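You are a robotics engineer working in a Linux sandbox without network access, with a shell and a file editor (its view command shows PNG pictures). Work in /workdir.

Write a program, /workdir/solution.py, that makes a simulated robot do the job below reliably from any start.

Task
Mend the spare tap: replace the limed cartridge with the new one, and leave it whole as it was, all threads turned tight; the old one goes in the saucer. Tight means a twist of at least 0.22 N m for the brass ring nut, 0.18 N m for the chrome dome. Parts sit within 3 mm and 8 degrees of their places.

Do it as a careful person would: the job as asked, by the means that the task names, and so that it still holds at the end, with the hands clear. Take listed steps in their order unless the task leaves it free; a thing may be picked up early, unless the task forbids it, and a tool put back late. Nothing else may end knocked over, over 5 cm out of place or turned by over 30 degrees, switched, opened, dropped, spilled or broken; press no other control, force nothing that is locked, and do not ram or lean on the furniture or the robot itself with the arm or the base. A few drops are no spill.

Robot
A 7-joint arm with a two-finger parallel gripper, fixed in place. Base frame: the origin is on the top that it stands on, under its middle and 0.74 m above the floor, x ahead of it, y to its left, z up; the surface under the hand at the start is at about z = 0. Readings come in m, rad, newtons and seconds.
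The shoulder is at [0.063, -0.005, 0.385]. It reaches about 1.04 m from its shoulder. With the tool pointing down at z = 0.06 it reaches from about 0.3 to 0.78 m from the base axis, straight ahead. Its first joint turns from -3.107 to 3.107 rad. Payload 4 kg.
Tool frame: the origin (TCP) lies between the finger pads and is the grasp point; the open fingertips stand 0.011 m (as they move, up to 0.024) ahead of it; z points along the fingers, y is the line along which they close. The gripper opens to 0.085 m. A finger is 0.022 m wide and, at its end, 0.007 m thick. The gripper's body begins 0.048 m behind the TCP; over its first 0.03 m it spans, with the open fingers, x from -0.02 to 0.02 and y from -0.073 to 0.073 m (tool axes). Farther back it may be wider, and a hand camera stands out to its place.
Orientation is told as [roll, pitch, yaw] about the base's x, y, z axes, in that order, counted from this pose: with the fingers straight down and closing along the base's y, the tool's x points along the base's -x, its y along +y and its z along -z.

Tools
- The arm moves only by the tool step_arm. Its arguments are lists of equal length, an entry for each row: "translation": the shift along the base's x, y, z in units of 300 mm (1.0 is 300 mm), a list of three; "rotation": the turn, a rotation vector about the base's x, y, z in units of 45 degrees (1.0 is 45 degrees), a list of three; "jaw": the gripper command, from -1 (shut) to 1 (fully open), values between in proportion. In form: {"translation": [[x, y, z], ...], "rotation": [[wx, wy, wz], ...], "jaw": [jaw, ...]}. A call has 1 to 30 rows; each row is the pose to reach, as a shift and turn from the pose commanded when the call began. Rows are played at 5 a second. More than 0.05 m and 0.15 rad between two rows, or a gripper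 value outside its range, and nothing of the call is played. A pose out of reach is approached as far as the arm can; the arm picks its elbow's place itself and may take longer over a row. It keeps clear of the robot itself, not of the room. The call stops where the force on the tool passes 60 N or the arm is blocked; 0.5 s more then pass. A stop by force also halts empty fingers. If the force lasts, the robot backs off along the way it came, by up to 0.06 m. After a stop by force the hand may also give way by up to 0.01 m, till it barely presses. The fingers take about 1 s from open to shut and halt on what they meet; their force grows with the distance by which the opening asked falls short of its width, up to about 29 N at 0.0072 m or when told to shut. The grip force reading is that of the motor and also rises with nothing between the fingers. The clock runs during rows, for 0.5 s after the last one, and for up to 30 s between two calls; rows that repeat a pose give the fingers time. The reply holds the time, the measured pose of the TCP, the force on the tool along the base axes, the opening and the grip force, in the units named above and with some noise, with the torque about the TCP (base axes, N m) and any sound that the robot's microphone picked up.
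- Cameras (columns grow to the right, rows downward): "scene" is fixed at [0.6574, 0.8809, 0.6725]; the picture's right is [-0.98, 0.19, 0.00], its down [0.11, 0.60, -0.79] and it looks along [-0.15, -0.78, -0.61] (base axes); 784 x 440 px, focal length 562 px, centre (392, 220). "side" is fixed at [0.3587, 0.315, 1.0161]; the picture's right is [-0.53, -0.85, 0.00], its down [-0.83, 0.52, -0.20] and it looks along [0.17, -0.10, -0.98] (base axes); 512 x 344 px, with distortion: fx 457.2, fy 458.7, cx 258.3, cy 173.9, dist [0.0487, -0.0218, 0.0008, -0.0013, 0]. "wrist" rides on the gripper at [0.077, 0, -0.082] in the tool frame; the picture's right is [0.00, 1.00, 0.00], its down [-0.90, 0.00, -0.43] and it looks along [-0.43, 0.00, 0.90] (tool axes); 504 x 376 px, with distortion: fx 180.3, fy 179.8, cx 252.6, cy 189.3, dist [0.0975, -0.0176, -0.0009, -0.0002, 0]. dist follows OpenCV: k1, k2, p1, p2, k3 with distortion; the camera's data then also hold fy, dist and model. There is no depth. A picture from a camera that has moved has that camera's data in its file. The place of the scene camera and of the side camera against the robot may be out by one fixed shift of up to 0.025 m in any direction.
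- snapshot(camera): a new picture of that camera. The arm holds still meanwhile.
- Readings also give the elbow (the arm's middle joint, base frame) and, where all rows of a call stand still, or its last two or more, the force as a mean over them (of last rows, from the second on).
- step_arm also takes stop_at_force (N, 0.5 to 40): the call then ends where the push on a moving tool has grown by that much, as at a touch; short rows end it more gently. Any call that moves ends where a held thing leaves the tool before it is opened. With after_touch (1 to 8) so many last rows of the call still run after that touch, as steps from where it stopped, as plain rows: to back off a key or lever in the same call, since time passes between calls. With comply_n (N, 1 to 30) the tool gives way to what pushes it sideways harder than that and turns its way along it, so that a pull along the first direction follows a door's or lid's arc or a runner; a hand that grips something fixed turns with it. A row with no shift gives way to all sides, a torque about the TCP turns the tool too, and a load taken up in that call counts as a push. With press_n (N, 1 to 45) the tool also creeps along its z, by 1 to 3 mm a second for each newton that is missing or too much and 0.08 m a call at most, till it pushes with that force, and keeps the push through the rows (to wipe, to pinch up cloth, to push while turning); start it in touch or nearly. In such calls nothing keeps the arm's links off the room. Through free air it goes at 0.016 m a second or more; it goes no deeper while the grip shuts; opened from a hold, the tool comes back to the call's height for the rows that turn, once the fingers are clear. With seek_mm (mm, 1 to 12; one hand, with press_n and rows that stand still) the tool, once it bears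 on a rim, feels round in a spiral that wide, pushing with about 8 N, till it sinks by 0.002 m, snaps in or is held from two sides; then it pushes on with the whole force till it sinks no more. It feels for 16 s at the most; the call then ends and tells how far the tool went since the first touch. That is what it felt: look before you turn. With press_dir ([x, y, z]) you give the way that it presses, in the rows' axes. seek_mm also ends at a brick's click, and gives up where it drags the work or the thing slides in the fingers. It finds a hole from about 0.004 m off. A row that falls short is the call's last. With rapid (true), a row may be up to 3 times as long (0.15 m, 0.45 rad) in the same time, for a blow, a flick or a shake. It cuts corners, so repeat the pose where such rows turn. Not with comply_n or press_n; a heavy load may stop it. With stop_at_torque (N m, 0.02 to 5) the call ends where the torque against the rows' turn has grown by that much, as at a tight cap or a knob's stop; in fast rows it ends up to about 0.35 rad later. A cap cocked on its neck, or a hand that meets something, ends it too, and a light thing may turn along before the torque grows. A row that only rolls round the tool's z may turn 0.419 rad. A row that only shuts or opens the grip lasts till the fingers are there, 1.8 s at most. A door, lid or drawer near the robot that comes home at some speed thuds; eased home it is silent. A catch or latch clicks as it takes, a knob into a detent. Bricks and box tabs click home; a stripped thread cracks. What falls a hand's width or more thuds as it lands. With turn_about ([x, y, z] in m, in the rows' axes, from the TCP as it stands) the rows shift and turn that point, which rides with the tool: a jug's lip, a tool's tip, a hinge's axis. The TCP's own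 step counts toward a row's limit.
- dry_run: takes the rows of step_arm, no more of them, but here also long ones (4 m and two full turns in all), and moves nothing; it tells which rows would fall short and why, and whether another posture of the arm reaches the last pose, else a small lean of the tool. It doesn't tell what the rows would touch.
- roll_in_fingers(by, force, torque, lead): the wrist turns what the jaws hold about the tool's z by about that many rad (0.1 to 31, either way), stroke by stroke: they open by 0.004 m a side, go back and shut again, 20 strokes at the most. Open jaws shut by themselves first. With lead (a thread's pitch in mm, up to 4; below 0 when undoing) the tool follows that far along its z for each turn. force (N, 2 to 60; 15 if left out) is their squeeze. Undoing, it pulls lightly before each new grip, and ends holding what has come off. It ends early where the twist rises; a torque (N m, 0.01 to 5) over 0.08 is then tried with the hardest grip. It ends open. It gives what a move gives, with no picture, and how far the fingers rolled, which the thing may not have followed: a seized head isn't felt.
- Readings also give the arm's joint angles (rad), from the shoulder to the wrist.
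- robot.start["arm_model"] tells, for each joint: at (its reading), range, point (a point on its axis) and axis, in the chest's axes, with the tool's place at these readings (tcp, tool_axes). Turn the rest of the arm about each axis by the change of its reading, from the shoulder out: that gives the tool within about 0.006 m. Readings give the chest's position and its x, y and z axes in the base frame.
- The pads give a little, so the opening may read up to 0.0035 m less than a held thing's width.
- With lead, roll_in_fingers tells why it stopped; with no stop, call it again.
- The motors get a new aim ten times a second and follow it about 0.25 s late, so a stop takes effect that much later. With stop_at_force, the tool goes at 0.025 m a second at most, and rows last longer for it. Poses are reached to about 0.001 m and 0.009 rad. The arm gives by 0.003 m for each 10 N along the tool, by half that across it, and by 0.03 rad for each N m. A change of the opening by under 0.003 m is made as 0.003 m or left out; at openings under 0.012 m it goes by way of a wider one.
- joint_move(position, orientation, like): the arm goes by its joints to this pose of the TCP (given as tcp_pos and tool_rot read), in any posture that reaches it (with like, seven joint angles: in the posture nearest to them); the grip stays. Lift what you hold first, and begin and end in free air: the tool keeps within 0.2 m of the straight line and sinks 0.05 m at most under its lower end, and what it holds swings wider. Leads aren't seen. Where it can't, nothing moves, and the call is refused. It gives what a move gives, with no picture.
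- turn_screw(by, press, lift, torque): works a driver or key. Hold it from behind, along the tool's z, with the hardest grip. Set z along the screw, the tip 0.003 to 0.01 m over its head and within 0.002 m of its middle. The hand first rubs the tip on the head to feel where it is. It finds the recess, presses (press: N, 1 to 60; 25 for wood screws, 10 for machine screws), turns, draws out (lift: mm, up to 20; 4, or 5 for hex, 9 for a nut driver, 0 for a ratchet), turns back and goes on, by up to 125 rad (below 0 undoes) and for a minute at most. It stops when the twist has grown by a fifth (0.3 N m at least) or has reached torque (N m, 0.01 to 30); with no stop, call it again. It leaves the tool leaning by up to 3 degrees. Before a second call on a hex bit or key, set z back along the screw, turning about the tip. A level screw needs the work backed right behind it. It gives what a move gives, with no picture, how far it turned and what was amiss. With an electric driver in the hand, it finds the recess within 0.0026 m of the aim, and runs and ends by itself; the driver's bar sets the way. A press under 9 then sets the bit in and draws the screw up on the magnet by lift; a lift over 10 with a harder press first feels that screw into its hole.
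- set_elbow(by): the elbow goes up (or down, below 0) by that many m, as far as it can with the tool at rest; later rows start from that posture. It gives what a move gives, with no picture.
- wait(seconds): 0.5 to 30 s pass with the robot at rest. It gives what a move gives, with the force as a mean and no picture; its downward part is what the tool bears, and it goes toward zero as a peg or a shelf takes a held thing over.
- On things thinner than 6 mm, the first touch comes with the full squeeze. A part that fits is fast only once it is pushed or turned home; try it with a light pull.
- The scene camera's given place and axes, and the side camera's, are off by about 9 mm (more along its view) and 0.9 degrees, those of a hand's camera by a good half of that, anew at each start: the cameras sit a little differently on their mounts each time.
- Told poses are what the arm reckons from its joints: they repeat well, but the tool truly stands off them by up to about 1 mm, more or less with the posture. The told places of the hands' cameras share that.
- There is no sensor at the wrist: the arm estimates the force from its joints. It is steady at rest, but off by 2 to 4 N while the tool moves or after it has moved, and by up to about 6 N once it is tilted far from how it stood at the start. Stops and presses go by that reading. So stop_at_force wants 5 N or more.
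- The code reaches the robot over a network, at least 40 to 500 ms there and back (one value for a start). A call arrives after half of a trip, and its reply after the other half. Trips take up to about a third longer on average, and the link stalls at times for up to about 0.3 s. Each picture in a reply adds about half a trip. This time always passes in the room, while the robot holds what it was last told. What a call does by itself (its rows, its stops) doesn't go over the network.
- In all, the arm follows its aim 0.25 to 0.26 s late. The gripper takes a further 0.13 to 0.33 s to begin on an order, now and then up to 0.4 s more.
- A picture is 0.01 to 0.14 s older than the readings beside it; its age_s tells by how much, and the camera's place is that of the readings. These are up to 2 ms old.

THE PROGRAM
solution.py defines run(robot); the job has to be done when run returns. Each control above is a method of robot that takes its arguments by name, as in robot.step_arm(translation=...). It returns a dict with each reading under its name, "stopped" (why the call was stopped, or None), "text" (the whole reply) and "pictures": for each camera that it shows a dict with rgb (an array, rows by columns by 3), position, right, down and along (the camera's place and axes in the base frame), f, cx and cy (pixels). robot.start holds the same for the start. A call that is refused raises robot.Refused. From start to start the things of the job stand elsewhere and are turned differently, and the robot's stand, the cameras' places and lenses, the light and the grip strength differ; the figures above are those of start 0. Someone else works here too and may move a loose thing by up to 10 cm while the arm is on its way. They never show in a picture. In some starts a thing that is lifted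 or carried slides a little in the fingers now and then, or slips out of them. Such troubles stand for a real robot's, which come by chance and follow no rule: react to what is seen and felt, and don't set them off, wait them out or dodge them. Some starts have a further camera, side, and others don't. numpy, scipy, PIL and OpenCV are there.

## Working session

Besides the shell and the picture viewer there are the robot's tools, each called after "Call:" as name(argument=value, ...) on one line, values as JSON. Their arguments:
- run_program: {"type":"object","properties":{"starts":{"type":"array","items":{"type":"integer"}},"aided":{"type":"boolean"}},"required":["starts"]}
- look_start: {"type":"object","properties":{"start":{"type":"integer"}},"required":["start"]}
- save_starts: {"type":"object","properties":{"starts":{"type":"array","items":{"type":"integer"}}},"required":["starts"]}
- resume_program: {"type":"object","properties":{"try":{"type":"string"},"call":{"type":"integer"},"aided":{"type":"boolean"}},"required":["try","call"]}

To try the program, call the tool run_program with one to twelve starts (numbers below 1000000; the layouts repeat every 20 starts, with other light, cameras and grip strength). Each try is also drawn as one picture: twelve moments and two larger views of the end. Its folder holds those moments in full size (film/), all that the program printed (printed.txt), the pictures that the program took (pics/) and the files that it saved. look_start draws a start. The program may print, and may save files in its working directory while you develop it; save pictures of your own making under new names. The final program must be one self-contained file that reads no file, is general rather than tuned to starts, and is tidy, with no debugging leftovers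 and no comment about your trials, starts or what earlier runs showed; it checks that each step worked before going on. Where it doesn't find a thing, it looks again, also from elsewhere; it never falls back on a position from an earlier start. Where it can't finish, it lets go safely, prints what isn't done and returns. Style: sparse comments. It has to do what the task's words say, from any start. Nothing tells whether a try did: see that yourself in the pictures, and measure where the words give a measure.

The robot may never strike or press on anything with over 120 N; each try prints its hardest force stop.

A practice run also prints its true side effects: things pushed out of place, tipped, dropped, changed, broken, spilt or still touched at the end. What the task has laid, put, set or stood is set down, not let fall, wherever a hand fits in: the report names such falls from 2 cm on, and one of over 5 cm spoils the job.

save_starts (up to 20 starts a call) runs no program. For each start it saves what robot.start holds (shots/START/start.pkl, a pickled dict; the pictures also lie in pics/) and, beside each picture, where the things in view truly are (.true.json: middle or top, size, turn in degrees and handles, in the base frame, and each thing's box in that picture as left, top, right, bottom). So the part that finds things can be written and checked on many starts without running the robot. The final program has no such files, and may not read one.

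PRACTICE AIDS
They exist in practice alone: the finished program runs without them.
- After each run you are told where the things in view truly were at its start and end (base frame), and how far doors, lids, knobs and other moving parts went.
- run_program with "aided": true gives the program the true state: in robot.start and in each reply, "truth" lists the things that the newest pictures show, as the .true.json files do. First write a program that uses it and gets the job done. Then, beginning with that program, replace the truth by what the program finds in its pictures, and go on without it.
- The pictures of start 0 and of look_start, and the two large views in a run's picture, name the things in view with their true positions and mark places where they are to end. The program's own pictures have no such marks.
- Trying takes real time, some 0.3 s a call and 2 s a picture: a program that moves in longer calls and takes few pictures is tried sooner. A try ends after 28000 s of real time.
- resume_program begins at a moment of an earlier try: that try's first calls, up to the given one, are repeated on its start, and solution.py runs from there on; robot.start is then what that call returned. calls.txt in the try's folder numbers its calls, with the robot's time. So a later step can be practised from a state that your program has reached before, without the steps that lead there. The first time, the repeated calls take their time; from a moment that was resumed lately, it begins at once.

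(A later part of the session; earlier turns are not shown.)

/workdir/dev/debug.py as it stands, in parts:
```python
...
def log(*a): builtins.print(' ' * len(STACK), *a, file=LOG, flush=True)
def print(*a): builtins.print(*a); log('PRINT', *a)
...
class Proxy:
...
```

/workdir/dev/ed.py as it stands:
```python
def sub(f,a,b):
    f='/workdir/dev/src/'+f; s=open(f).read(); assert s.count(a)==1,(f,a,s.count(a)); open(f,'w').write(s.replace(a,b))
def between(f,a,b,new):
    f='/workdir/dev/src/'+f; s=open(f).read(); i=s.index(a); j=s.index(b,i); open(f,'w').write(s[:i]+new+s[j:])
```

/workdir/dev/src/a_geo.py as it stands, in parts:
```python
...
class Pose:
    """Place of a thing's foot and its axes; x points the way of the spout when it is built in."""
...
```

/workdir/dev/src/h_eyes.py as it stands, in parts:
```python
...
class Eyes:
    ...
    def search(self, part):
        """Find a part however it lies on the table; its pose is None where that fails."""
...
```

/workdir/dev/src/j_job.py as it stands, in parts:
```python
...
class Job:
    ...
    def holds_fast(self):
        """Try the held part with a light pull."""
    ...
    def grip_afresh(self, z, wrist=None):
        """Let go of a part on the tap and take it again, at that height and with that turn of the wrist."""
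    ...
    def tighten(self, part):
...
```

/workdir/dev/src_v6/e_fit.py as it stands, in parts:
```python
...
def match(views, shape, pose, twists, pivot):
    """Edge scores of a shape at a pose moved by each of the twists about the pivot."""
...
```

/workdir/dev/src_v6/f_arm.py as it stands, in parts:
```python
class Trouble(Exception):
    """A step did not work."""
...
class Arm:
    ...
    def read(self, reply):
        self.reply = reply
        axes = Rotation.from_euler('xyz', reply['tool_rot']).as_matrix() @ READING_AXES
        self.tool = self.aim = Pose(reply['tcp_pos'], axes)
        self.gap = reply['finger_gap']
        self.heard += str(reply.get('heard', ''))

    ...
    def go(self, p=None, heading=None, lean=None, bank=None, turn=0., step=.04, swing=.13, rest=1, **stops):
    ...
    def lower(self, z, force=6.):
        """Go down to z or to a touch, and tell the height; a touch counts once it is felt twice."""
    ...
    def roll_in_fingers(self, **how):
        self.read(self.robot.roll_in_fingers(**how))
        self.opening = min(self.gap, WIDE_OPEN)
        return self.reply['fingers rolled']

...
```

Call:
run_program(starts=[112,113,114,115,116,117,118,119,123,126,127,128], aided=true)

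```text
start 112: the program ran to its end; ended at 813 s after 393 calls; force stops 0; side effects: none; picture: runs/038_start112/film.png
truly, at the start (base frame, m): spare tap body middle [0.622, 0.269, 0.067], turned 158.0 degrees; new cartridge middle [0.455, 0.068, 0.033], turned -134.0 degrees; chrome dome middle [0.579, 0.287, 0.137], turned 158.0 degrees; chrome lever middle [0.612, 0.273, 0.173], turned 158.0 degrees; scrap top [0.776, 0.401, 0.005], turned -140.0 degrees; spare tap leaflet middle [0.752, -0.035, 0.133], turned -133.0 degrees
truly, at the end (base frame, m): spare tap body middle [0.622, 0.269, 0.067], turned 158.0 degrees; new cartridge middle [0.578, 0.287, 0.139], turned 158.0 degrees; chrome dome middle [0.579, 0.287, 0.137], turned 175.0 degrees; chrome lever middle [0.612, 0.273, 0.173], turned 158.0 degrees; limed cartridge middle [0.776, 0.403, 0.038], turned 119.0 degrees; scrap top [0.776, 0.401, 0.005], turned -140.0 degrees; saucer middle [0.776, 0.401, 0.011], turned -140.0 degrees; spare tap leaflet middle [0.752, -0.035, 0.133], turned -133.0 degrees
Done.
t 812.8 calls 393 pics 53

start 113: the program ran to its end; ended at 1095 s after 465 calls; force stops 0; side effects: none; picture: runs/038_start113/film.png
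truly, at the start (base frame, m): spare tap body middle [0.583, 0.227, 0.067], turned -126.0 degrees; new cartridge middle [0.41, 0.093, 0.033], turned -128.0 degrees; chrome dome middle [0.556, 0.189, 0.137], turned -126.0 degrees; chrome lever middle [0.577, 0.219, 0.173], turned -126.0 degrees; scrap top [0.776, 0.39, 0.005], turned -129.0 degrees; spare tap leaflet middle [0.736, 0.06, 0.133], turned -132.0 degrees
truly, at the end (base frame, m): spare tap body middle [0.583, 0.227, 0.067], turned -126.0 degrees; new cartridge middle [0.555, 0.189, 0.139], turned -126.0 degrees; chrome dome middle [0.556, 0.189, 0.137], turned -102.0 degrees; chrome lever middle [0.577, 0.218, 0.173], turned -126.0 degrees; limed cartridge middle [0.775, 0.39, 0.038], turned -151.0 degrees; scrap top [0.776, 0.39, 0.005], turned -129.0 degrees; spare tap leaflet middle [0.736, 0.06, 0.133], turned -132.0 degrees; saucer middle [0.776, 0.39, 0.011], turned -129.0 degrees
fit the lever: the fingers did not find the lever
Done.
t 1095.2 calls 465 pics 68

start 114: the program ran to its end; ended at 1112 s after 473 calls; force stops 0; side effects: none; picture: runs/038_start114/film.png
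truly, at the start (base frame, m): spare tap body middle [0.566, 0.317, 0.067], turned -151.0 degrees; new cartridge middle [0.406, 0.143, 0.033], turned -154.0 degrees; chrome dome middle [0.525, 0.294, 0.137], turned -151.0 degrees; chrome lever middle [0.557, 0.311, 0.173], turned -151.0 degrees; scrap top [0.737, 0.523, 0.005], turned -160.0 degrees; spare tap leaflet middle [0.658, 0.031, 0.133], turned -141.0 degrees
truly, at the end (base frame, m): spare tap body middle [0.566, 0.317, 0.067], turned -151.0 degrees; new cartridge middle [0.524, 0.293, 0.139], turned -150.0 degrees; chrome dome middle [0.525, 0.294, 0.137], turned -43.0 degrees; chrome lever middle [0.557, 0.311, 0.173], turned -152.0 degrees; limed cartridge middle [0.736, 0.522, 0.038], turned -142.0 degrees; scrap top [0.737, 0.523, 0.005], turned -160.0 degrees; saucer middle [0.737, 0.523, 0.011], turned -160.0 degrees
fit the lever: the move was stopped (left the tool)
Done.
t 1111.8 calls 473 pics 69

start 115: the program ran to its end; ended at 1215 s after 505 calls; force stops 0; side effects: none; picture: runs/038_start115/film.png
truly, at the start (base frame, m): spare tap body middle [0.467, 0.127, 0.067], turned -124.0 degrees; new cartridge middle [0.354, -0.041, 0.033], turned -131.0 degrees; chrome dome middle [0.44, 0.088, 0.137], turned -124.0 degrees; chrome lever middle [0.461, 0.119, 0.173], turned -124.0 degrees; scrap top [0.64, 0.268, 0.005], turned -146.0 degrees; spare tap leaflet middle [0.521, -0.198, 0.133], turned -137.0 degrees
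truly, at the end (base frame, m): spare tap body middle [0.466, 0.127, 0.067], turned -124.0 degrees; new cartridge middle [0.438, 0.088, 0.139], turned -124.0 degrees; chrome dome middle [0.439, 0.088, 0.137], turned -58.0 degrees; chrome lever middle [0.46, 0.119, 0.173], turned -124.0 degrees; limed cartridge middle [0.638, 0.267, 0.038], turned -155.0 degrees; scrap top [0.64, 0.268, 0.005], turned -146.0 degrees; saucer middle [0.64, 0.268, 0.011], turned -146.0 degrees
fit the new cartridge: the fingers did not find the new cartridge
Done.
t 1215.2 calls 505 pics 70

start 116: the program ran to its end; ended at 898 s after 401 calls; force stops 0; side effects: none; picture: runs/038_start116/film.png
truly, at the start (base frame, m): spare tap body middle [0.552, 0.129, 0.067], turned -91.0 degrees; new cartridge middle [0.409, -0.007, 0.033], turned -119.0 degrees; chrome dome middle [0.552, 0.082, 0.137], turned -91.0 degrees; chrome lever middle [0.552, 0.119, 0.173], turned -91.0 degrees; scrap top [0.743, 0.342, 0.005], turned -134.0 degrees; spare tap leaflet middle [0.672, -0.111, 0.133], turned -134.0 degrees
truly, at the end (base frame, m): spare tap body middle [0.552, 0.129, 0.067], turned -91.0 degrees; new cartridge middle [0.552, 0.081, 0.139], turned -92.0 degrees; chrome dome middle [0.551, 0.082, 0.137], turned 48.0 degrees; chrome lever middle [0.552, 0.119, 0.173], turned -91.0 degrees; limed cartridge middle [0.743, 0.341, 0.038], turned -63.0 degrees; scrap top [0.743, 0.342, 0.005], turned -134.0 degrees; saucer middle [0.743, 0.342, 0.011], turned -134.0 degrees
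Done.
t 898.2 calls 401 pics 52

start 117: the program ran to its end; ended at 865 s after 406 calls; force stops 0; side effects: none; picture: runs/038_start117/film.png
truly, at the start (base frame, m): spare tap body middle [0.494, 0.314, 0.067], turned -113.0 degrees; new cartridge middle [0.376, 0.177, 0.033], turned -142.0 degrees; chrome dome middle [0.476, 0.271, 0.137], turned -113.0 degrees; chrome lever middle [0.49, 0.305, 0.173], turned -113.0 degrees; scrap top [0.686, 0.472, 0.005], turned -131.0 degrees
truly, at the end (base frame, m): spare tap body middle [0.494, 0.314, 0.067], turned -113.0 degrees; new cartridge middle [0.476, 0.27, 0.139], turned -113.0 degrees; chrome dome middle [0.476, 0.271, 0.137], turned -9.0 degrees; chrome lever middle [0.49, 0.305, 0.173], turned -113.0 degrees; limed cartridge middle [0.685, 0.471, 0.038], turned -143.0 degrees; scrap top [0.686, 0.472, 0.005], turned -131.0 degrees; saucer middle [0.686, 0.472, 0.011], turned -131.0 degrees; spare tap leaflet middle [0.687, 0.093, 0.133], turned -136.0 degrees
Done.
t 864.6 calls 406 pics 52

start 118: the program ran to its end; ended at 1028 s after 424 calls; force stops 0; side effects: none; picture: runs/038_start118/film.png
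truly, at the start (base frame, m): spare tap body middle [0.479, 0.162, 0.067], turned -143.0 degrees; new cartridge middle [0.376, -0.02, 0.033], turned -127.0 degrees; chrome dome middle [0.441, 0.134, 0.137], turned -143.0 degrees; chrome lever middle [0.47, 0.155, 0.173], turned -143.0 degrees; scrap top [0.722, 0.337, 0.005], turned -161.0 degrees
truly, at the end (base frame, m): spare tap body middle [0.479, 0.161, 0.067], turned -143.0 degrees; new cartridge middle [0.44, 0.133, 0.139], turned -143.0 degrees; chrome dome middle [0.441, 0.133, 0.137], turned -119.0 degrees; chrome lever middle [0.47, 0.155, 0.173], turned -143.0 degrees; limed cartridge middle [0.721, 0.337, 0.038], turned -153.0 degrees; scrap top [0.722, 0.337, 0.005], turned -161.0 degrees; saucer middle [0.722, 0.337, 0.011], turned -161.0 degrees
Done.
t 1027.6 calls 424 pics 56

start 119: the program ran to its end; ended at 1087 s after 474 calls; force stops 0; side effects: none; picture: runs/038_start119/film.png
truly, at the start (base frame, m): spare tap body middle [0.388, 0.257, 0.067], turned 21.0 degrees; new cartridge middle [0.645, 0.297, 0.033], turned 7.0 degrees; chrome dome middle [0.431, 0.274, 0.137], turned 21.0 degrees; chrome lever middle [0.397, 0.261, 0.173], turned 21.0 degrees; scrap top [0.105, 0.341, 0.005], turned 27.0 degrees
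truly, at the end (base frame, m): spare tap body middle [0.388, 0.257, 0.067], turned 21.0 degrees; new cartridge middle [0.433, 0.274, 0.139], turned 20.0 degrees; chrome dome middle [0.432, 0.274, 0.137], turned 116.0 degrees; chrome lever middle [0.398, 0.261, 0.173], turned 21.0 degrees; limed cartridge middle [0.106, 0.342, 0.038], turned 83.0 degrees; scrap top [0.105, 0.341, 0.005], turned 27.0 degrees; saucer middle [0.105, 0.341, 0.011], turned 27.0 degrees
fit the lever: the fingers did not find the lever
Done.
t 1086.8 calls 474 pics 70

start 123: the program ran to its end; ended at 981 s after 449 calls; force stops 0; side effects: none; picture: runs/038_start123/film.png
truly, at the start (base frame, m): spare tap body middle [0.554, 0.108, 0.067], turned -104.0 degrees; new cartridge middle [0.358, -0.034, 0.033], turned -140.0 degrees; chrome dome middle [0.543, 0.063, 0.137], turned -104.0 degrees; chrome lever middle [0.551, 0.098, 0.173], turned -104.0 degrees; scrap top [0.737, 0.27, 0.005], turned -133.0 degrees
truly, at the end (base frame, m): spare tap body middle [0.554, 0.108, 0.067], turned -104.0 degrees; new cartridge middle [0.542, 0.062, 0.139], turned -103.0 degrees; chrome dome middle [0.543, 0.063, 0.137], turned 26.0 degrees; chrome lever middle [0.551, 0.098, 0.173], turned -103.0 degrees; limed cartridge middle [0.737, 0.27, 0.038], turned -68.0 degrees; scrap top [0.737, 0.27, 0.005], turned -133.0 degrees; saucer middle [0.737, 0.27, 0.011], turned -133.0 degrees
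Done.
t 980.7 calls 449 pics 58

start 126: the program ran to its end; ended at 1352 s after 540 calls; force stops 0; side effects: none; picture: runs/038_start126/film.png
truly, at the start (base frame, m): spare tap body middle [0.539, 0.192, 0.067], turned -124.0 degrees; new cartridge middle [0.365, 0.114, 0.033], turned -148.0 degrees; chrome dome middle [0.513, 0.153, 0.137], turned -124.0 degrees; chrome lever middle [0.533, 0.183, 0.173], turned -124.0 degrees; scrap top [0.693, 0.41, 0.005], turned -141.0 degrees; spare tap leaflet middle [0.618, -0.041, 0.133], turned -134.0 degrees
truly, at the end (base frame, m): spare tap body middle [0.539, 0.192, 0.067], turned -124.0 degrees; new cartridge middle [0.512, 0.151, 0.139], turned -124.0 degrees; chrome dome middle [0.513, 0.153, 0.137], turned -105.0 degrees; chrome lever middle [0.533, 0.183, 0.173], turned -123.0 degrees; limed cartridge middle [0.693, 0.409, 0.038], turned -147.0 degrees; scrap top [0.693, 0.41, 0.005], turned -141.0 degrees; saucer middle [0.693, 0.41, 0.011], turned -141.0 degrees
take off the nut: the move was stopped (left the tool)
Done.
t 1351.4 calls 540 pics 70

start 127: the program ran to its end; ended at 895 s after 414 calls; force stops 0; side effects: none; picture: runs/038_start127/film.png
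truly, at the start (base frame, m): spare tap body middle [0.494, 0.279, 0.067], turned -122.0 degrees; new cartridge middle [0.389, 0.064, 0.033], turned -137.0 degrees; chrome dome middle [0.47, 0.239, 0.137], turned -122.0 degrees; chrome lever middle [0.489, 0.27, 0.173], turned -122.0 degrees; scrap top [0.774, 0.367, 0.005], turned -159.0 degrees
truly, at the end (base frame, m): spare tap body middle [0.494, 0.278, 0.067], turned -121.0 degrees; new cartridge middle [0.469, 0.237, 0.139], turned -121.0 degrees; chrome dome middle [0.47, 0.238, 0.137], turned -98.0 degrees; chrome lever middle [0.487, 0.27, 0.173], turned -119.0 degrees; limed cartridge middle [0.771, 0.367, 0.038], turned -153.0 degrees; scrap top [0.774, 0.367, 0.005], turned -159.0 degrees; saucer middle [0.774, 0.367, 0.011], turned -159.0 degrees; spare tap leaflet middle [0.569, -0.067, 0.133], turned -129.0 degrees
Done.
t 895.0 calls 414 pics 52

start 128: the program ran to its end; ended at 1026 s after 438 calls; force stops 0; side effects: none; picture: runs/038_start128/film.png
truly, at the start (base frame, m): spare tap body middle [0.536, 0.298, 0.067], turned -171.0 degrees; new cartridge middle [0.432, 0.084, 0.033], turned -134.0 degrees; chrome dome middle [0.49, 0.291, 0.137], turned -171.0 degrees; chrome lever middle [0.526, 0.296, 0.173], turned -171.0 degrees; scrap top [0.818, 0.402, 0.005], turned -160.0 degrees; spare tap leaflet middle [0.713, 0.024, 0.133], turned -126.0 degrees
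truly, at the end (base frame, m): spare tap body middle [0.536, 0.298, 0.067], turned -171.0 degrees; new cartridge middle [0.489, 0.291, 0.139], turned -171.0 degrees; chrome dome middle [0.49, 0.291, 0.137], turned -89.0 degrees; chrome lever middle [0.526, 0.297, 0.173], turned -171.0 degrees; limed cartridge middle [0.819, 0.402, 0.038], turned -152.0 degrees; scrap top [0.818, 0.402, 0.005], turned -160.0 degrees; saucer middle [0.818, 0.402, 0.011], turned -160.0 degrees; spare tap leaflet middle [0.713, 0.024, 0.133], turned -126.0 degrees
Done.
t 1025.6 calls 438 pics 59
```

```bash
cd /workdir; grep -h "roll_in_fingers\|stop_at_torque" runs/038_start11[2-4]/log.txt | sed 's/ F \[.*\] Tz/ Tz/' | cut -c1-330; echo; grep -h "stop_at_torque" runs/03[78]_*/log.txt | sed 's/.*el [-0-9.]* //' | sed 's/row [0-9]*/row N/' | sort | uniq -c;  grep -h "stop_at_torque" runs/03[78]_*/log.txt | grep -o "row [0-9]*" | sort | uniq -c; grep -h "roll_in_fingers" runs/03[78]_*/log.txt | sed 's/.*el [-0-9.]* //; s/[0-9.]\+/N/g' | sort | uniq -c; grep -ho "heard: [a-z, ]*" runs/03[78]_*/log.txt | sort | uniq -c
```

```text
   . 310 roll_in_fingers {'by': 25, 'force': 30, 'lead': 1.5, 'torque': 0.3} t 591.0 [0.5788, 0.2872, 0.1467] Tz -0.15 gap 0.0709 q7 -2.812 el 0.11 fingers rolled: 15.708 // strokes: 6
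   . 311 roll_in_fingers {'by': 25, 'force': 30, 'lead': 1.5, 'torque': 0.3} t 630.3 [0.5786, 0.2871, 0.1452] Tz 0.14 gap 0.0712 q7 -0.414 el -0.00 fingers rolled: 3.368 // strokes: 4 // stopped: the twist at the wrist rose to the torque asked for
   . 317 step_arm {'stop_at_torque': 0.5} t 639.3 [0.5785, 0.2868, 0.1487] Tz 0.17 gap 0.048 q7 0.775 el -0.06 stopped in row 2: the torque grew by the amount asked; the commanded pose is now the measured one
   . 345 roll_in_fingers {'by': 25, 'force': 30, 'lead': 1.5, 'torque': 0.3} t 741.0 [0.5785, 0.2874, 0.1457] Tz -0.01 gap 0.0668 q7 -1.936 el 0.07 fingers rolled: 11.903 // strokes: 6 // stopped: the twist at the wrist rose to the torque asked for
   . 352 step_arm {'stop_at_torque': 0.5} t 752.0 [0.5785, 0.2874, 0.1469] Tz -0.02 gap 0.0528 q7 0.764 el -0.07 stopped in row 3: the torque grew by the amount asked; the commanded pose is now the measured one
   . 310 roll_in_fingers {'by': 25, 'force': 30, 'lead': 1.5, 'torque': 0.3} t 620.0 [0.5554, 0.1884, 0.1484] Tz 0.0 gap 0.072 q7 -2.871 el 0.14 fingers rolled: 16.057 // strokes: 6
   . 311 roll_in_fingers {'by': 25, 'force': 30, 'lead': 1.5, 'torque': 0.3} t 648.6 [0.5555, 0.1889, 0.148] Tz -0.05 gap 0.0716 q7 -1.977 el 0.09 fingers rolled: 2.496 // strokes: 3 // stopped: the twist at the wrist rose to the torque asked for
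   . 318 step_arm {'stop_at_torque': 0.5} t 663.7 [0.5558, 0.1888, 0.1488] Tz -0.21 gap 0.0476 q7 0.555 el -0.06 stopped in row 14: the torque grew by the amount asked; the commanded pose is now the measured one
   . 346 roll_in_fingers {'by': 25, 'force': 30, 'lead': 1.5, 'torque': 0.3} t 769.5 [0.5556, 0.1877, 0.1474] Tz 0.05 gap 0.0672 q7 -1.716 el 0.08 fingers rolled: 12.252 // strokes: 6 // stopped: the twist at the wrist rose to the torque asked for
   . 355 step_arm {'stop_at_torque': 0.5} t 783.6 [0.5558, 0.189, 0.1465] Tz 0.13 gap 0.0532 q7 0.707 el -0.07 stopped in row 3: the torque grew by the amount asked; the commanded pose is now the measured one
   . 315 roll_in_fingers {'by': 25, 'force': 30, 'lead': 1.5, 'torque': 0.3} t 650.0 [0.5258, 0.2937, 0.1454] Tz -0.08 gap 0.0708 q7 -2.922 el 0.13 fingers rolled: 16.057 // strokes: 6
   . 316 roll_in_fingers {'by': 25, 'force': 30, 'lead': 1.5, 'torque': 0.3} t 679.7 [0.5257, 0.2939, 0.145] Tz -0.06 gap 0.0708 q7 -2.182 el 0.09 fingers rolled: 2.618 // strokes: 3 // stopped: the twist at the wrist rose to the torque asked for
   . 325 step_arm {'stop_at_torque': 0.5} t 694.3 [0.5255, 0.2938, 0.1486] Tz -0.08 gap 0.0476 q7 0.682 el -0.07 stopped in row 4: the torque grew by the amount asked; the commanded pose is now the measured one
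   . 354 roll_in_fingers {'by': 25, 'force': 30, 'lead': 1.5, 'torque': 0.3} t 802.2 [0.5258, 0.2929, 0.1472] Tz -0.09 gap 0.0672 q7 -1.758 el 0.06 fingers rolled: 12.252 // strokes: 6 // stopped: the twist at the wrist rose to the torque asked for
   . 362 step_arm {'stop_at_torque': 0.5} t 814.6 [0.5254, 0.294, 0.1466] Tz -0.3 gap 0.0535 q7 0.689 el -0.07 stopped in row 3: the torque grew by the amount asked; the commanded pose is now the measured one

      1 
     47 stopped in row N: the torque grew by the amount asked; the commanded pose is now the measured one
      2 row 10
      3 row 11
      1 row 12
      2 row 13
      3 row 14
      1 row 16
      1 row 2
     11 row 3
      8 row 4
      3 row 5
      8 row 6
      2 row 7
      1 row 8
      1 row 9
     24 fingers rolled: N // strokes: N
     48 fingers rolled: N // strokes: N // stopped: the twist at the wrist rose to the torque asked for
     24 heard: pop
     24 heard: snap
      4 heard: thud 
```

View /workdir/runs/038_start126/film.png

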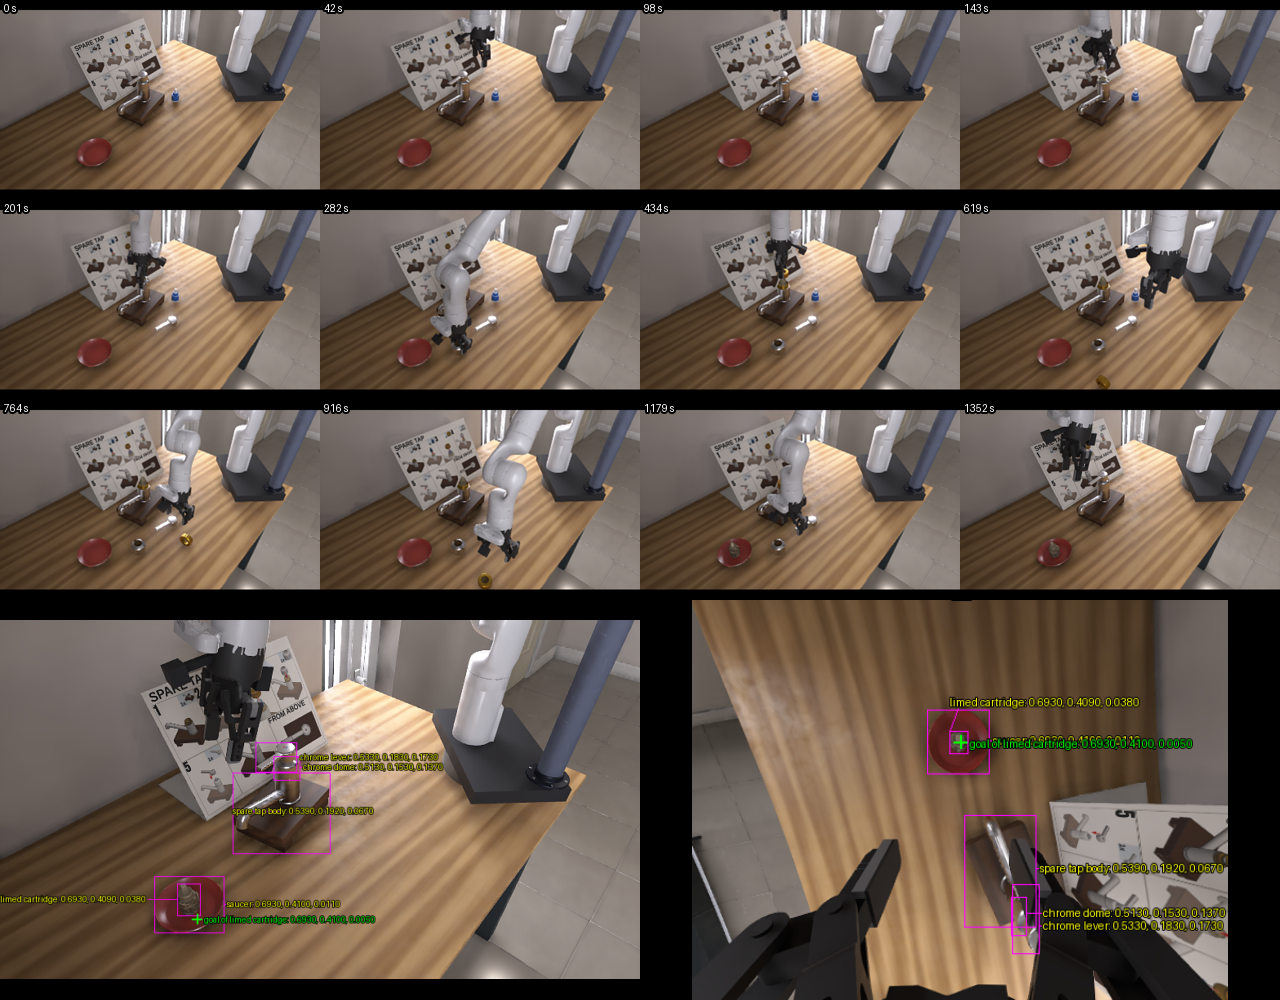

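```bash
cd /workdir; cat > dev/tight.py <<'E'
import re,glob,sys
for f in sorted(sum([glob.glob('/workdir/runs/%s_*/log.txt'%a) for a in sys.argv[1:]],[])):
    L=[l.strip() for l in open(f)]; cur=None; out=[]
    for i,s in enumerate(L):
        if s.startswith('> tighten'): cur='nut' if 'nut' in s else 'dome'; out=[]; q=None
        if not cur: continue
        m=re.match(r'TRUTH +(held )?(brass ring nut|chrome dome) \(\[(.*?)\], (.*?), ',s)
        if m and cur in m.group(2): out.append('%s@%s'%(m.group(4)[:-2],m.group(3).split()[-1][2:]))
        if 'roll_in_fingers' in s: out.append('R%s%s'%(re.search(r'rolled: ([-0-9.]+)',s).group(1),'!'*('stopped' in s)))
        if 'stop_at_torque' in s:
            q1=float(re.search(r'q7 ([-0-9.]+)',s).group(1)); r=re.search(r'row (\d+)',s)
            out.append('T(row %s dq %.2f Tz %s)'%(r and r.group(1),q1-q,re.search(r'Tz ([-0-9.]+)',s).group(1)))
        if s.startswith('. '): q=float(re.search(r'q7 ([-0-9.]+)',s).group(1))
        if s.startswith('> release'): print(f.split('/')[3][:3],f.split('/')[3][9:],cur,' '.join(out)); cur=None
E
python3 dev/tight.py 037 038 | sort -k3,3 -s
```

```text
037 100 dome -108@137 R12.147! -112@137 T(row 14 dq -0.17 Tz 0.08)
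037 101 dome -134@137 R12.147! -139@137 T(row 7 dq -0.06 Tz 0.02)
037 102 dome -108@137 R12.409! -111@137 T(row 5 dq -0.05 Tz -0.04)
037 103 dome -52@137 R12.322! -55@137 T(row 6 dq -0.06 Tz 0.02)
037 104 dome -73@137 R12.252! -75@137 T(row 6 dq -0.06 Tz 0.19)
037 105 dome -43@137 R12.427! -45@137 T(row 3 dq -0.03 Tz 0.24)
037 106 dome -66@137 R12.409! -68@137 T(row 10 dq -0.12 Tz -0.22)
037 107 dome 19@137 R12.409! 17@137 T(row 6 dq -0.04 Tz -0.18)
037 108 dome -90@137 R12.252! -93@137 T(row 6 dq -0.06 Tz -0.08)
037 109 dome -77@137 R12.252! -80@137 T(row 4 dq -0.04 Tz -0.12)
037 110 dome 170@137 R12.409! 166@137 T(row 6 dq -0.06 Tz -0.26)
037 111 dome -102@137 R12.409! -105@137 T(row 8 dq -0.09 Tz -0.3)
038 112 dome 175@137 R11.903! T(row 3 dq -0.01 Tz -0.02)
038 113 dome -100@137 R12.252! -102@137 T(row 3 dq -0.02 Tz 0.13)
038 114 dome -41@137 R12.252! -43@137 T(row 3 dq -0.02 Tz -0.3)
038 115 dome -55@137 R12.147! -58@137 T(row 4 dq -0.03 Tz -0.1)
038 116 dome 51@137 R12.497! 48@137 T(row 5 dq -0.04 Tz -0.2)
038 117 dome -6@137 R12.409! -9@137 T(row 11 dq -0.12 Tz -0.18)
038 118 dome -116@137 R12.601! -119@137 T(row 6 dq -0.07 Tz -0.17)
038 119 dome 118@137 R12.409! 116@137 T(row 4 dq -0.03 Tz 0.02)
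038 123 dome 26@137 R12.322! T(row 3 dq -0.02 Tz 0.12)
038 126 dome -103@137 R12.427! -105@137 T(row 5 dq -0.04 Tz -0.1)
038 127 dome -97@137 R12.409! T(row 7 dq -0.06 Tz -0.31)
038 128 dome -85@137 R12.252! -89@137 T(row 6 dq -0.06 Tz -0.08)
037 100 nut 17@134 R16.406 -140@133 R2.74! T(row None dq -0.26 Tz 0.39)
037 101 nut -118@134 R16.406 89@134 R2.496! T(row 3 dq -0.01 Tz -0.17)
037 102 nut 50@134 R16.232 -116@134 R2.356! T(row 4 dq -0.02 Tz -0.15)
037 103 nut 28@134 R16.581 -124@133 R2.496! T(row 9 dq -0.10 Tz -0.47)
037 104 nut 29@134 R16.057 -147@134 R3.142! -149@134 T(row 12 dq -0.17 Tz -0.3)
037 105 nut -160@135 R12.654 -168@134 R6.266! -173@133 T(row 11 dq -0.14 Tz 0.05)
037 106 nut -4@134 R16.232 -169@133 R2.496! -171@133 T(row 4 dq -0.03 Tz -0.11)
037 107 nut 15@134 R16.232 -148@134 R2.496! -150@134 T(row 13 dq -0.17 Tz -0.34)
037 108 nut -47@134 R16.057 135@133 R2.74! T(row 3 dq -0.02 Tz -0.34)
037 109 nut -47@134 R16.057 136@133 R2.496! T(row 4 dq -0.03 Tz -0.16)
037 110 nut -1@134 R16.057 179@133 R2.81! T(row 10 dq -0.13 Tz -0.65)
037 111 nut 50@134 R16.232 -118@133 R2.758! T(row 3 dq -0.01 Tz -0.12)
038 112 nut -67@134 R15.708 90@133 R3.368! T(row 2 dq -0.01 Tz 0.17)
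038 113 nut 2@134 R16.057 -176@134 R2.496! 180@133 T(row 14 dq -0.18 Tz -0.21)
038 114 nut -30@134 R16.057 153@133 R2.618! T(row 4 dq -0.04 Tz -0.08)
038 115 nut 19@134 R16.406 -135@133 R2.496! T(row 3 dq -0.01 Tz -0.54)
038 116 nut 53@134 R16.755 -80@134 R2.077! T(row 13 dq -0.17 Tz -0.43)
038 117 nut 3@134 R16.232 -167@134 R2.496! T(row 11 dq -0.15 Tz 0.42)
038 118 nut -62@134 R16.406 143@134 R2.496! T(row 3 dq -0.01 Tz -0.4)
038 119 nut 128@134 R16.232 -35@134 R2.496! -39@134 T(row 6 dq -0.06 Tz -0.44)
038 123 nut -56@134 R16.581 159@133 R2.496! T(row 3 dq -0.01 Tz 0.0)
038 126 nut 15@134 R16.232 -152@134 R2.496! T(row 4 dq -0.03 Tz -0.07)
038 127 nut 80@134 R16.232 -84@134 R2.496! -87@134 T(row 16 dq -0.22 Tz 0.12)
038 128 nut -32@134 R16.057 148@134 R2.496! 146@134 T(row 14 dq -0.19 Tz -0.22)
```

```bash
cd /workdir; grep -h "roll_in_fingers" runs/*/log.txt | grep -o "stopped.*" | sed 's/[0-9.]\+/N/g' | sort | uniq -c; grep -h -i "stopped" runs/00*/printed.txt runs/01*/printed.txt 2>/dev/null | grep -o "stopped: [a-z ]*" | sort | uniq -c; python3 dev/tight.py 030 031 032 033 | grep -c "row None"; python3 dev/tight.py 030 031 032 033 | grep "row None"; python3 dev/tight.py 030 031 032 033 | wc -l
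```

```text
      1 stopped: the arm has no room for the strokes
    179 stopped: the twist at the wrist rose to the torque asked for
      1 stopped: it has come off its thread and is still held
5
031 65 nut -160@135 R12.654 0@134 R3.491! -20@134 T(row None dq -0.27 Tz -0.07)
031 67 nut 82@134 R16.232 -82@134 R2.513! -88@133 T(row None dq -0.25 Tz -0.01)
031 69 nut -37@134 R16.057 142@133 R3.159! T(row None dq -0.27 Tz 0.25)
033 76 nut 77@134 R16.93 -50@133 R2.059! T(row None dq -0.27 Tz 0.04)
033 79 nut 130@134 R16.232 -38@133 R3.718! T(row None dq -0.26 Tz 0.65)
59
```

```bash
cd /workdir; grep -l "no room for the strokes" runs/*/log.txt; n=$(grep -n "> tighten ( nut" runs/031_start65/log.txt | cut -d: -f1); sed -n "$n,+26p" runs/031_start65/log.txt | cut -c1-300; grep -n "roll_in_fingers" runs/031_start65/calls.txt | cut -c1-300; python3 dev/tight.py 030 031 032 033 021 022 023 024| sort -k3,3 -s | cut -c1-130
```

```text
runs/031_start65/log.txt
  > tighten ( nut)
   > grip_afresh ( 0.1505)
    . 361 step_arm  t 713.6 [0.0316, 0.455, 0.1567] F [-1.3, -0.7, 0.5] Tz 0.02 gap 0.0661 q7 -0.244 el -0.05 
    . 362 step_arm  t 714.7 [0.0319, 0.4548, 0.1505] F [0.1, -1.5, 0.2] Tz 0.04 gap 0.0661 q7 -0.248 el -0.05 
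    . 363 step_arm  t 716.6 [0.0317, 0.4549, 0.1507] F [0.1, -1.4, 0.3] Tz 0.04 gap 0.0475 q7 -0.246 el -0.05 
   . 364 step_arm {'stop_at_force': 6.0} t 717.6 [0.0317, 0.4549, 0.1507] F [0.2, -1.3, 0.4] Tz 0.04 gap 0.0475 q7 -0.246 el -0.05 stopped in row 2: the force on the tool changed by as much as was asked; the commanded pose now lies on the row's line, as far along as the tool got
   TRUTH held brass ring nut ([0.032, 0.454, 0.135], -160.0, 0)
   . 365 roll_in_fingers {'by': 25, 'force': 30, 'lead': 1.5, 'torque': 0.3} t 785.6 [0.0317, 0.4545, 0.1471] F [0.8, -0.1, 0.0] Tz -0.03 gap 0.0707 q7 -0.639 el -0.11 fingers rolled: 12.654 // strokes: 5
   TRUTH held brass ring nut ([0.032, 0.454, 0.134], 0.0, 0)
   . 366 roll_in_fingers {'by': 25, 'force': 30, 'lead': 1.5, 'torque': 0.3} t 827.7 [0.0307, 0.4539, 0.1454] F [-1.3, 0.5, 0.9] Tz 0.1 gap 0.0483 q7 -3.058 el 0.27 fingers rolled: 3.491 // strokes: 5 // stopped: the arm has no room for the strokes
   > grip_afresh ( 0.1485 1.0000)
    . 367 step_arm  t 829.6 [0.0307, 0.4539, 0.1453] F [-1.1, -0.1, 0.7] Tz 0.07 gap 0.0657 q7 -3.058 el 0.27 
    . 368 step_arm  t 830.6 [0.0308, 0.4537, 0.1489] F [-0.5, 0.1, -0.2] Tz -0.06 gap 0.0657 q7 -3.058 el 0.28 
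    . 369 step_arm  t 831.7 [0.031, 0.4537, 0.1487] F [-0.5, 0.1, -0.1] Tz -0.06 gap 0.0657 q7 -3.058 el 0.28 
    . 370 step_arm  t 834.3 [0.0305, 0.4539, 0.1484] F [-0.9, -1.3, 0.9] Tz -0.1 gap 0.0657 q7 -1.304 el 0.28 
    . 371 set_elbow {'by': 0.06} t 835.6 [0.0306, 0.454, 0.1487] F [-0.3, -1.0, 0.7] Tz -0.02 gap 0.0657 q7 -1.346 el 0.26 
    . 372 step_arm  t 838.1 [0.0307, 0.4537, 0.1485] F [1.5, -1.3, -0.6] Tz 0.0 gap 0.0657 q7 0.363 el 0.23 
    . 373 set_elbow {'by': 0.06} t 839.6 [0.0313, 0.4539, 0.1481] F [0.4, -1.6, 0.1] Tz -0.08 gap 0.0657 q7 0.185 el 0.17 
    . 374 step_arm  t 842.1 [0.0298, 0.4539, 0.1486] F [1.0, -0.5, 0.4] Tz -0.05 gap 0.0657 q7 1.461 el 0.09 
    . 375 step_arm  t 843.1 [0.0325, 0.4543, 0.1486] F [0.4, -0.5, 0.3] Tz 0.07 gap 0.0657 q7 1.463 el 0.09 
    . 376 step_arm  t 844.2 [0.0309, 0.4548, 0.1486] F [-0.6, -1.3, 0.6] Tz 0.02 gap 0.0657 q7 1.459 el 0.09 
    . 377 step_arm  t 846.1 [0.031, 0.4549, 0.1488] F [-1.1, -2.3, 1.8] Tz -0.04 gap 0.0479 q7 1.459 el 0.09 
   TRUTH held brass ring nut ([0.032, 0.454, 0.134], -20.0, 0)
   . 378 step_arm {'stop_at_torque': 0.5} t 850.5 [0.0311, 0.4552, 0.1486] F [-1.8, -2.5, 1.3] Tz -0.07 gap 0.0479 q7 1.194 el 0.10 
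   > holds_fast ()
    . 379 step_arm  t 852.2 [0.0311, 0.4552, 0.1487] F [-1.2, 0.9, -10.9] Tz -0.03 gap 0.0479 q7 1.192 el 0.10 
    . 380 step_arm  t 853.2 [0.0311, 0.4552, 0.1487] F [-1.4, -2.7, 0.0] Tz -0.02 gap 0.0479 q7 1.208 el 0.11 
365:365 785.6 s roll_in_fingers
366:366 827.7 s roll_in_fingers
412:412 971.6 s roll_in_fingers
413:413 989.6 s roll_in_fingers
021 0 dome -85@137 R12.409! -87@137 T(row 11 dq -0.15 Tz -0.17)
021 1 dome -158@137 R12.217! -161@137 T(row 6 dq -0.04 Tz 0.19)
021 10 dome -133@137 R11.903! -135@137 T(row 10 dq -0.13 Tz -0.18)
021 11 dome -111@137 R12.252! -113@137 T(row 3 dq -0.02 Tz 0.07)
021 12 dome 176@137 R11.903! T(row 3 dq -0.02 Tz -0.17)
021 13 dome -109@137 R12.078! T(row 7 dq -0.09 Tz 0.09)
021 2 dome -114@137 R12.078! -117@137 T(row 5 dq -0.05 Tz 0.06)
021 3 dome 69@137 R12.2! 65@137 T(row 5 dq -0.05 Tz 0.05)
021 4 dome -68@137 R12.235! -72@137 T(row 6 dq -0.06 Tz -0.01)
021 6 dome -110@137 R12.252! -113@137 T(row 12 dq -0.13 Tz 0.05)
021 7 dome -103@137 R12.252! -105@137 T(row 3 dq -0.03 Tz 0.1)
021 9 dome -109@137 R12.147! -113@137 T(row 7 dq -0.08 Tz 0.21)
024 11 dome -110@137 R12.252! -113@137 T(row 14 dq -0.20 Tz -0.02)
024 14 dome -87@137 R12.322! -89@137 T(row 3 dq -0.03 Tz 0.16)
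024 15 dome -18@137 R12.147! -22@137 T(row 6 dq -0.05 Tz -0.13)
024 4 dome -68@137 R12.252! -73@137 T(row 7 dq -0.08 Tz 0.12)
024 8 dome -132@137 R12.427! T(row 3 dq -0.03 Tz 0.11)
031 60 dome -109@137 R12.147! -112@137 T(row 5 dq -0.05 Tz -0.13)
031 61 dome 51@137 R12.147! 47@137 T(row 6 dq -0.05 Tz 0.18)
031 62 dome -110@137 R12.252! -112@137 T(row 4 dq -0.04 Tz -0.05)
031 63 dome -56@137 R12.322! -58@137 T(row 11 dq -0.13 Tz -0.31)
031 64 dome -71@137 R12.252! -73@137 T(row 4 dq -0.04 Tz 0.11)
031 65 dome 71@138 R9.564 -100@137 R2.862! -102@137 T(row 6 dq -0.07 Tz -0.06)
031 66 dome -96@137 R12.427! -99@137 T(row 4 dq -0.03 Tz -0.06)
031 67 dome -88@137 R12.409! -91@137 T(row 4 dq -0.04 Tz 0.06)
031 68 dome -91@137 R12.252! -94@137 T(row 5 dq -0.05 Tz 0.16)
031 69 dome -80@137 R12.235! -82@137 T(row 4 dq -0.03 Tz 0.16)
031 70 dome -42@137 R12.409! -44@137 T(row 7 dq -0.07 Tz 0.25)
031 71 dome -96@137 R12.409! T(row 3 dq -0.02 Tz 0.04)
032 72 dome 174@137 R11.903! T(row 3 dq -0.01 Tz -0.26)
032 73 dome -102@137 R12.235! -104@137 T(row 4 dq -0.03 Tz 0.03)
032 74 dome -92@137 R12.252! T(row 3 dq -0.02 Tz -0.01)
032 75 dome -59@137 R12.147! T(row 3 dq -0.02 Tz 0.02)
032 76 dome 49@137 R12.497! 46@137 T(row 5 dq -0.05 Tz -0.1)
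032 77 dome -93@137 R12.409! -96@137 T(row 9 dq -0.10 Tz 0.0)
032 79 dome 118@137 R12.427! 115@137 T(row 5 dq -0.03 Tz 0.09)
033 61 dome 51@137 R12.147! 48@137 T(row 6 dq -0.05 Tz -0.11)
033 63 dome -4@137 R12.322! -7@137 T(row 6 dq -0.05 Tz -0.24)
033 64 dome -73@137 R12.252! -75@137 T(row 6 dq -0.06 Tz -0.21)
033 65 dome -102@137 R12.409! -105@137 T(row 8 dq -0.10 Tz -0.09)
033 67 dome -86@137 R12.409! -90@137 T(row 6 dq -0.06 Tz -0.05)
033 70 dome -38@137 R12.409! -41@137 T(row 6 dq -0.04 Tz 0.1)
033 72 dome -178@137 R11.903! 180@137 T(row 4 dq -0.03 Tz -0.08)
033 74 dome -84@137 R12.235! -86@137 T(row 5 dq -0.03 Tz -0.18)
033 76 dome 60@137 R12.217! 57@137 T(row 11 dq -0.14 Tz -0.31)
033 78 dome -98@137 R12.147! -100@137 T(row 4 dq -0.03 Tz -0.07)
021 0 nut 14@134 R16.232 -158@133 R2.81! T(row 17 dq -0.26 Tz -0.15)
021 1 nut -114@134 R16.93 123@134 R2.077! 120@134 T(row 6 dq -0.05 Tz -0.31)
021 10 nut -21@134 R15.708 144@133 R3.159! T(row 3 dq -0.01 Tz 0.22)
021 11 nut -28@134 R16.057 162@134 R2.566! T(row 11 dq -0.15 Tz -0.35)
021 12 nut -66@134 R15.708 94@133 R3.368! T(row None dq -0.29 Tz 0.19)
021 13 nut 1@134 R15.882 173@133 R3.142! T(row 3 dq -0.01 Tz -0.19)
021 2 nut -17@134 R15.882 151@133 R3.246! T(row 6 dq -0.05 Tz -0.18)
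021 3 nut 118@134 R16.406 -42@133 R2.496! T(row 18 dq -0.29 Tz -0.17)
021 4 nut 24@134 R16.057 -155@133 R2.601! T(row None dq -0.32 Tz 0.61)
021 6 nut -9@134 R16.057 174@134 R2.845! T(row 16 dq -0.22 Tz 0.27)
021 7 nut -20@134 R16.057 160@133 R2.496! 158@133 T(row None dq -0.26 Tz 0.53)
021 9 nut -39@134 R16.406 169@134 R2.513! 165@134 T(row 5 dq -0.06 Tz -0.04)
024 11 nut -7@134 R16.057 -174@134 R2.356! -179@134 T(row 13 dq -0.20 Tz 0.45)
024 14 nut 23@134 R16.581 -124@133 R2.077! T(row 12 dq -0.17 Tz -0.31)
024 15 nut 152@134 R16.406 -12@133 R2.496! T(row 15 dq -0.18 Tz 0.09)
024 4 nut 16@134 R16.057 -158@133 R2.496! T(row 3 dq -0.01 Tz 0.31)
024 6 nut 13@134 R16.057 -163@134 R2.496! T(row 16 dq -0.21 Tz 0.17)
024 8 nut 60@134 R16.232 -109@133 R2.496! -111@133 T(row 4 dq -0.02 Tz 0.5)
031 60 nut 17@134 R16.406 -137@133 R2.478! T(row 3 dq -0.01 Tz -0.13)
031 61 nut 173@134 R16.406 13@133 R2.496! T(row 10 dq -0.11 Tz -0.25)
031 62 nut -20@134 R16.232 171@134 R2.356! T(row 7 dq -0.07 Tz 0.16)
031 63 nut 27@134 R16.581 -123@134 R2.496! T(row 7 dq -0.08 Tz -0.13)
031 64 nut 36@134 R16.057 -144@134 R2.496! -146@134 T(row 9 dq -0.12 Tz -0.14)
031 65 nut -160@135 R12.654 0@134 R3.491! -20@134 T(row None dq -0.27 Tz -0.07)
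031 66 nut 79@134 R16.232 -92@133 R2.758! T(row 12 dq -0.15 Tz -0.49)
031 67 nut 82@134 R16.232 -82@134 R2.513! -88@133 T(row None dq -0.25 Tz -0.01)
031 68 nut -53@134 R16.057 131@133 R2.758! T(row 6 dq -0.07 Tz -0.14)
031 69 nut -37@134 R16.057 142@133 R3.159! T(row None dq -0.27 Tz 0.25)
031 70 nut -15@134 R16.232 -175@134 R2.496! 175@134 T(row 13 dq -0.18 Tz -0.1)
031 71 nut -7@134 R16.232 -174@133 R2.618! T(row 9 dq -0.11 Tz -0.27)
032 72 nut -66@134 R15.708 93@133 R6.301! T(row 17 dq -0.25 Tz -0.6)
032 73 nut 152@134 R16.057 -28@133 R2.513! T(row 3 dq -0.01 Tz -0.11)
032 74 nut -30@134 R16.057 156@133 R2.496! 154@133 T(row 5 dq -0.04 Tz 0.14)
032 75 nut 17@134 R16.406 -135@134 R2.496! T(row 5 dq -0.04 Tz -0.02)
032 76 nut 53@134 R16.755 -81@133 R2.077! T(row 14 dq -0.18 Tz -0.03)
032 77 nut 49@134 R16.232 -124@133 R2.496! T(row 12 dq -0.15 Tz 0.15)
032 79 nut 120@134 R16.232 -45@133 R2.513! T(row 5 dq -0.05 Tz -0.3)
033 61 nut 173@134 R16.406 13@133 R2.513! 10@133 T(row 13 dq -0.14 Tz 0.01)
033 63 nut -16@134 R16.581 -162@134 R2.496! T(row 4 dq -0.01 Tz -0.14)
033 64 nut 29@134 R16.057 -150@133 R3.508! T(row 6 dq -0.07 Tz -0.33)
033 65 nut -161@135 R12.654 -173@133 R6.353! T(row 11 dq -0.14 Tz -0.21)
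033 67 nut 151@134 R16.232 -15@134 R2.496! T(row 3 dq -0.01 Tz -0.59)
033 70 nut 79@134 R16.232 -96@133 R2.356! T(row 3 dq -0.01 Tz 0.0)
033 72 nut 114@134 R15.708 -85@133 R3.368! T(row 15 dq -0.22 Tz -0.51)
033 74 nut -25@134 R16.057 157@133 R2.496! T(row 3 dq -0.01 Tz -0.05)
033 76 nut 77@134 R16.93 -50@133 R2.059! T(row None dq -0.27 Tz 0.04)
033 78 nut 15@134 R16.406 -138@134 R2.513! T(row 13 dq -0.16 Tz 0.01)
033 79 nut 130@134 R16.232 -38@133 R3.718! T(row None dq -0.26 Tz 0.65)
```

```bash
cd /workdir; cp -r dev/src dev/src_v7; python3 - <<'E'
exec(open('dev/ed.py').read())
between('j_job.py','    def tighten(self, part):','    def press_home','''    def tighten(self, part):
        """Tight is when the roll and a last slow stroke both end on their torque, or a further roll does so at once."""
        arm, rolled = self.arm, 0.
        self.grip_afresh(part.seat + part.grip + .003)
        arm.lower(arm.height - .005)
        for _ in range(8):
            turn = arm.roll_in_fingers(by=25, force=30, lead=part.pitch * 1000, torque=.3)
            rolled += turn
            if arm.reply['stopped']:
                seated = 'torque asked' in arm.reply['text'] and rolled > part.threaded - 1
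                self.grip_afresh(part.seat + part.grip + .001, 1.)
                if seated and (not arm.go(turn=-.35, swing=.02, stop_at_torque=.5) or turn < 1):
                    break
        else:
            raise Trouble(f'the {part.name} does not turn tight')
        if not self.holds_fast():
            raise Trouble(f'the {part.name} has not taken the thread')

''')
E
cp dev/hooks.py dev/hooks_plain.py
cat > dev/hooks.py <<'E'
def run(robot):
    proxy = Proxy(robot); job = JOB[0] = Job(proxy)
    class B: tap = Pose([.0317, .4549, 0.], 0.)
    job.eyes.bench = B
    job.hand.part, job.hand.width, job.hand.square = job.nut, .0475, True
    job.arm.opening = job.arm.gap
    g, l = job.grip_afresh, job.arm.lower
    def skip(*a): job.grip_afresh = g
    job.grip_afresh = skip; job.arm.lower = lambda *a: None
    job.tighten(job.nut)
    log('AGAIN')
    for k in range(3):
        job.arm.roll_in_fingers(by=25, force=30, lead=1.5, torque=.3)
        log(job.arm.reply['stopped'])
        job.grip_afresh(.1485, 1.)
        job.arm.go(turn=-.35, swing=.02, stop_at_torque=.5)
E
dev/build.sh; awk 'length>120{print FILENAME": "FNR": "length}' dev/src/*.py
```

```text
1756 solution.py
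```

Call:
resume_program(try="031_start65", call=365, aided=true)

```text
start 65: the program ran to its end; ended at 923 s after 35 calls; force stops 0; side effects: tp nut is still touched; picture: runs/039_start65/film.png
truly, at the start (base frame, m): spare tap body middle [0.05, 0.497, 0.067], turned -113.0 degrees; new cartridge middle [0.131, 0.251, 0.033], turned -73.0 degrees; chrome dome middle [0.032, 0.454, 0.137], turned -113.0 degrees; chrome lever middle [0.046, 0.488, 0.173], turned -113.0 degrees; scrap top [0.139, 0.793, 0.005], turned -55.0 degrees; spare tap leaflet middle [0.334, 0.27, 0.133], turned -93.0 degrees
truly, at the end (base frame, m): spare tap body middle [0.051, 0.497, 0.067], turned -114.0 degrees; new cartridge middle [0.031, 0.453, 0.139], turned -114.0 degrees; brass ring nut middle [0.032, 0.454, 0.133], turned -178.0 degrees; chrome dome middle [0.193, 0.595, 0.019], turned -151.0 degrees; chrome lever middle [0.162, 0.37, 0.016], turned -105.0 degrees; limed cartridge middle [0.137, 0.791, 0.038], turned -95.0 degrees; scrap top [0.139, 0.793, 0.005], turned -55.0 degrees; spare tap leaflet middle [0.334, 0.27, 0.133], turned -93.0 degrees; saucer middle [0.139, 0.793, 0.011], turned -55.0 degrees
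```

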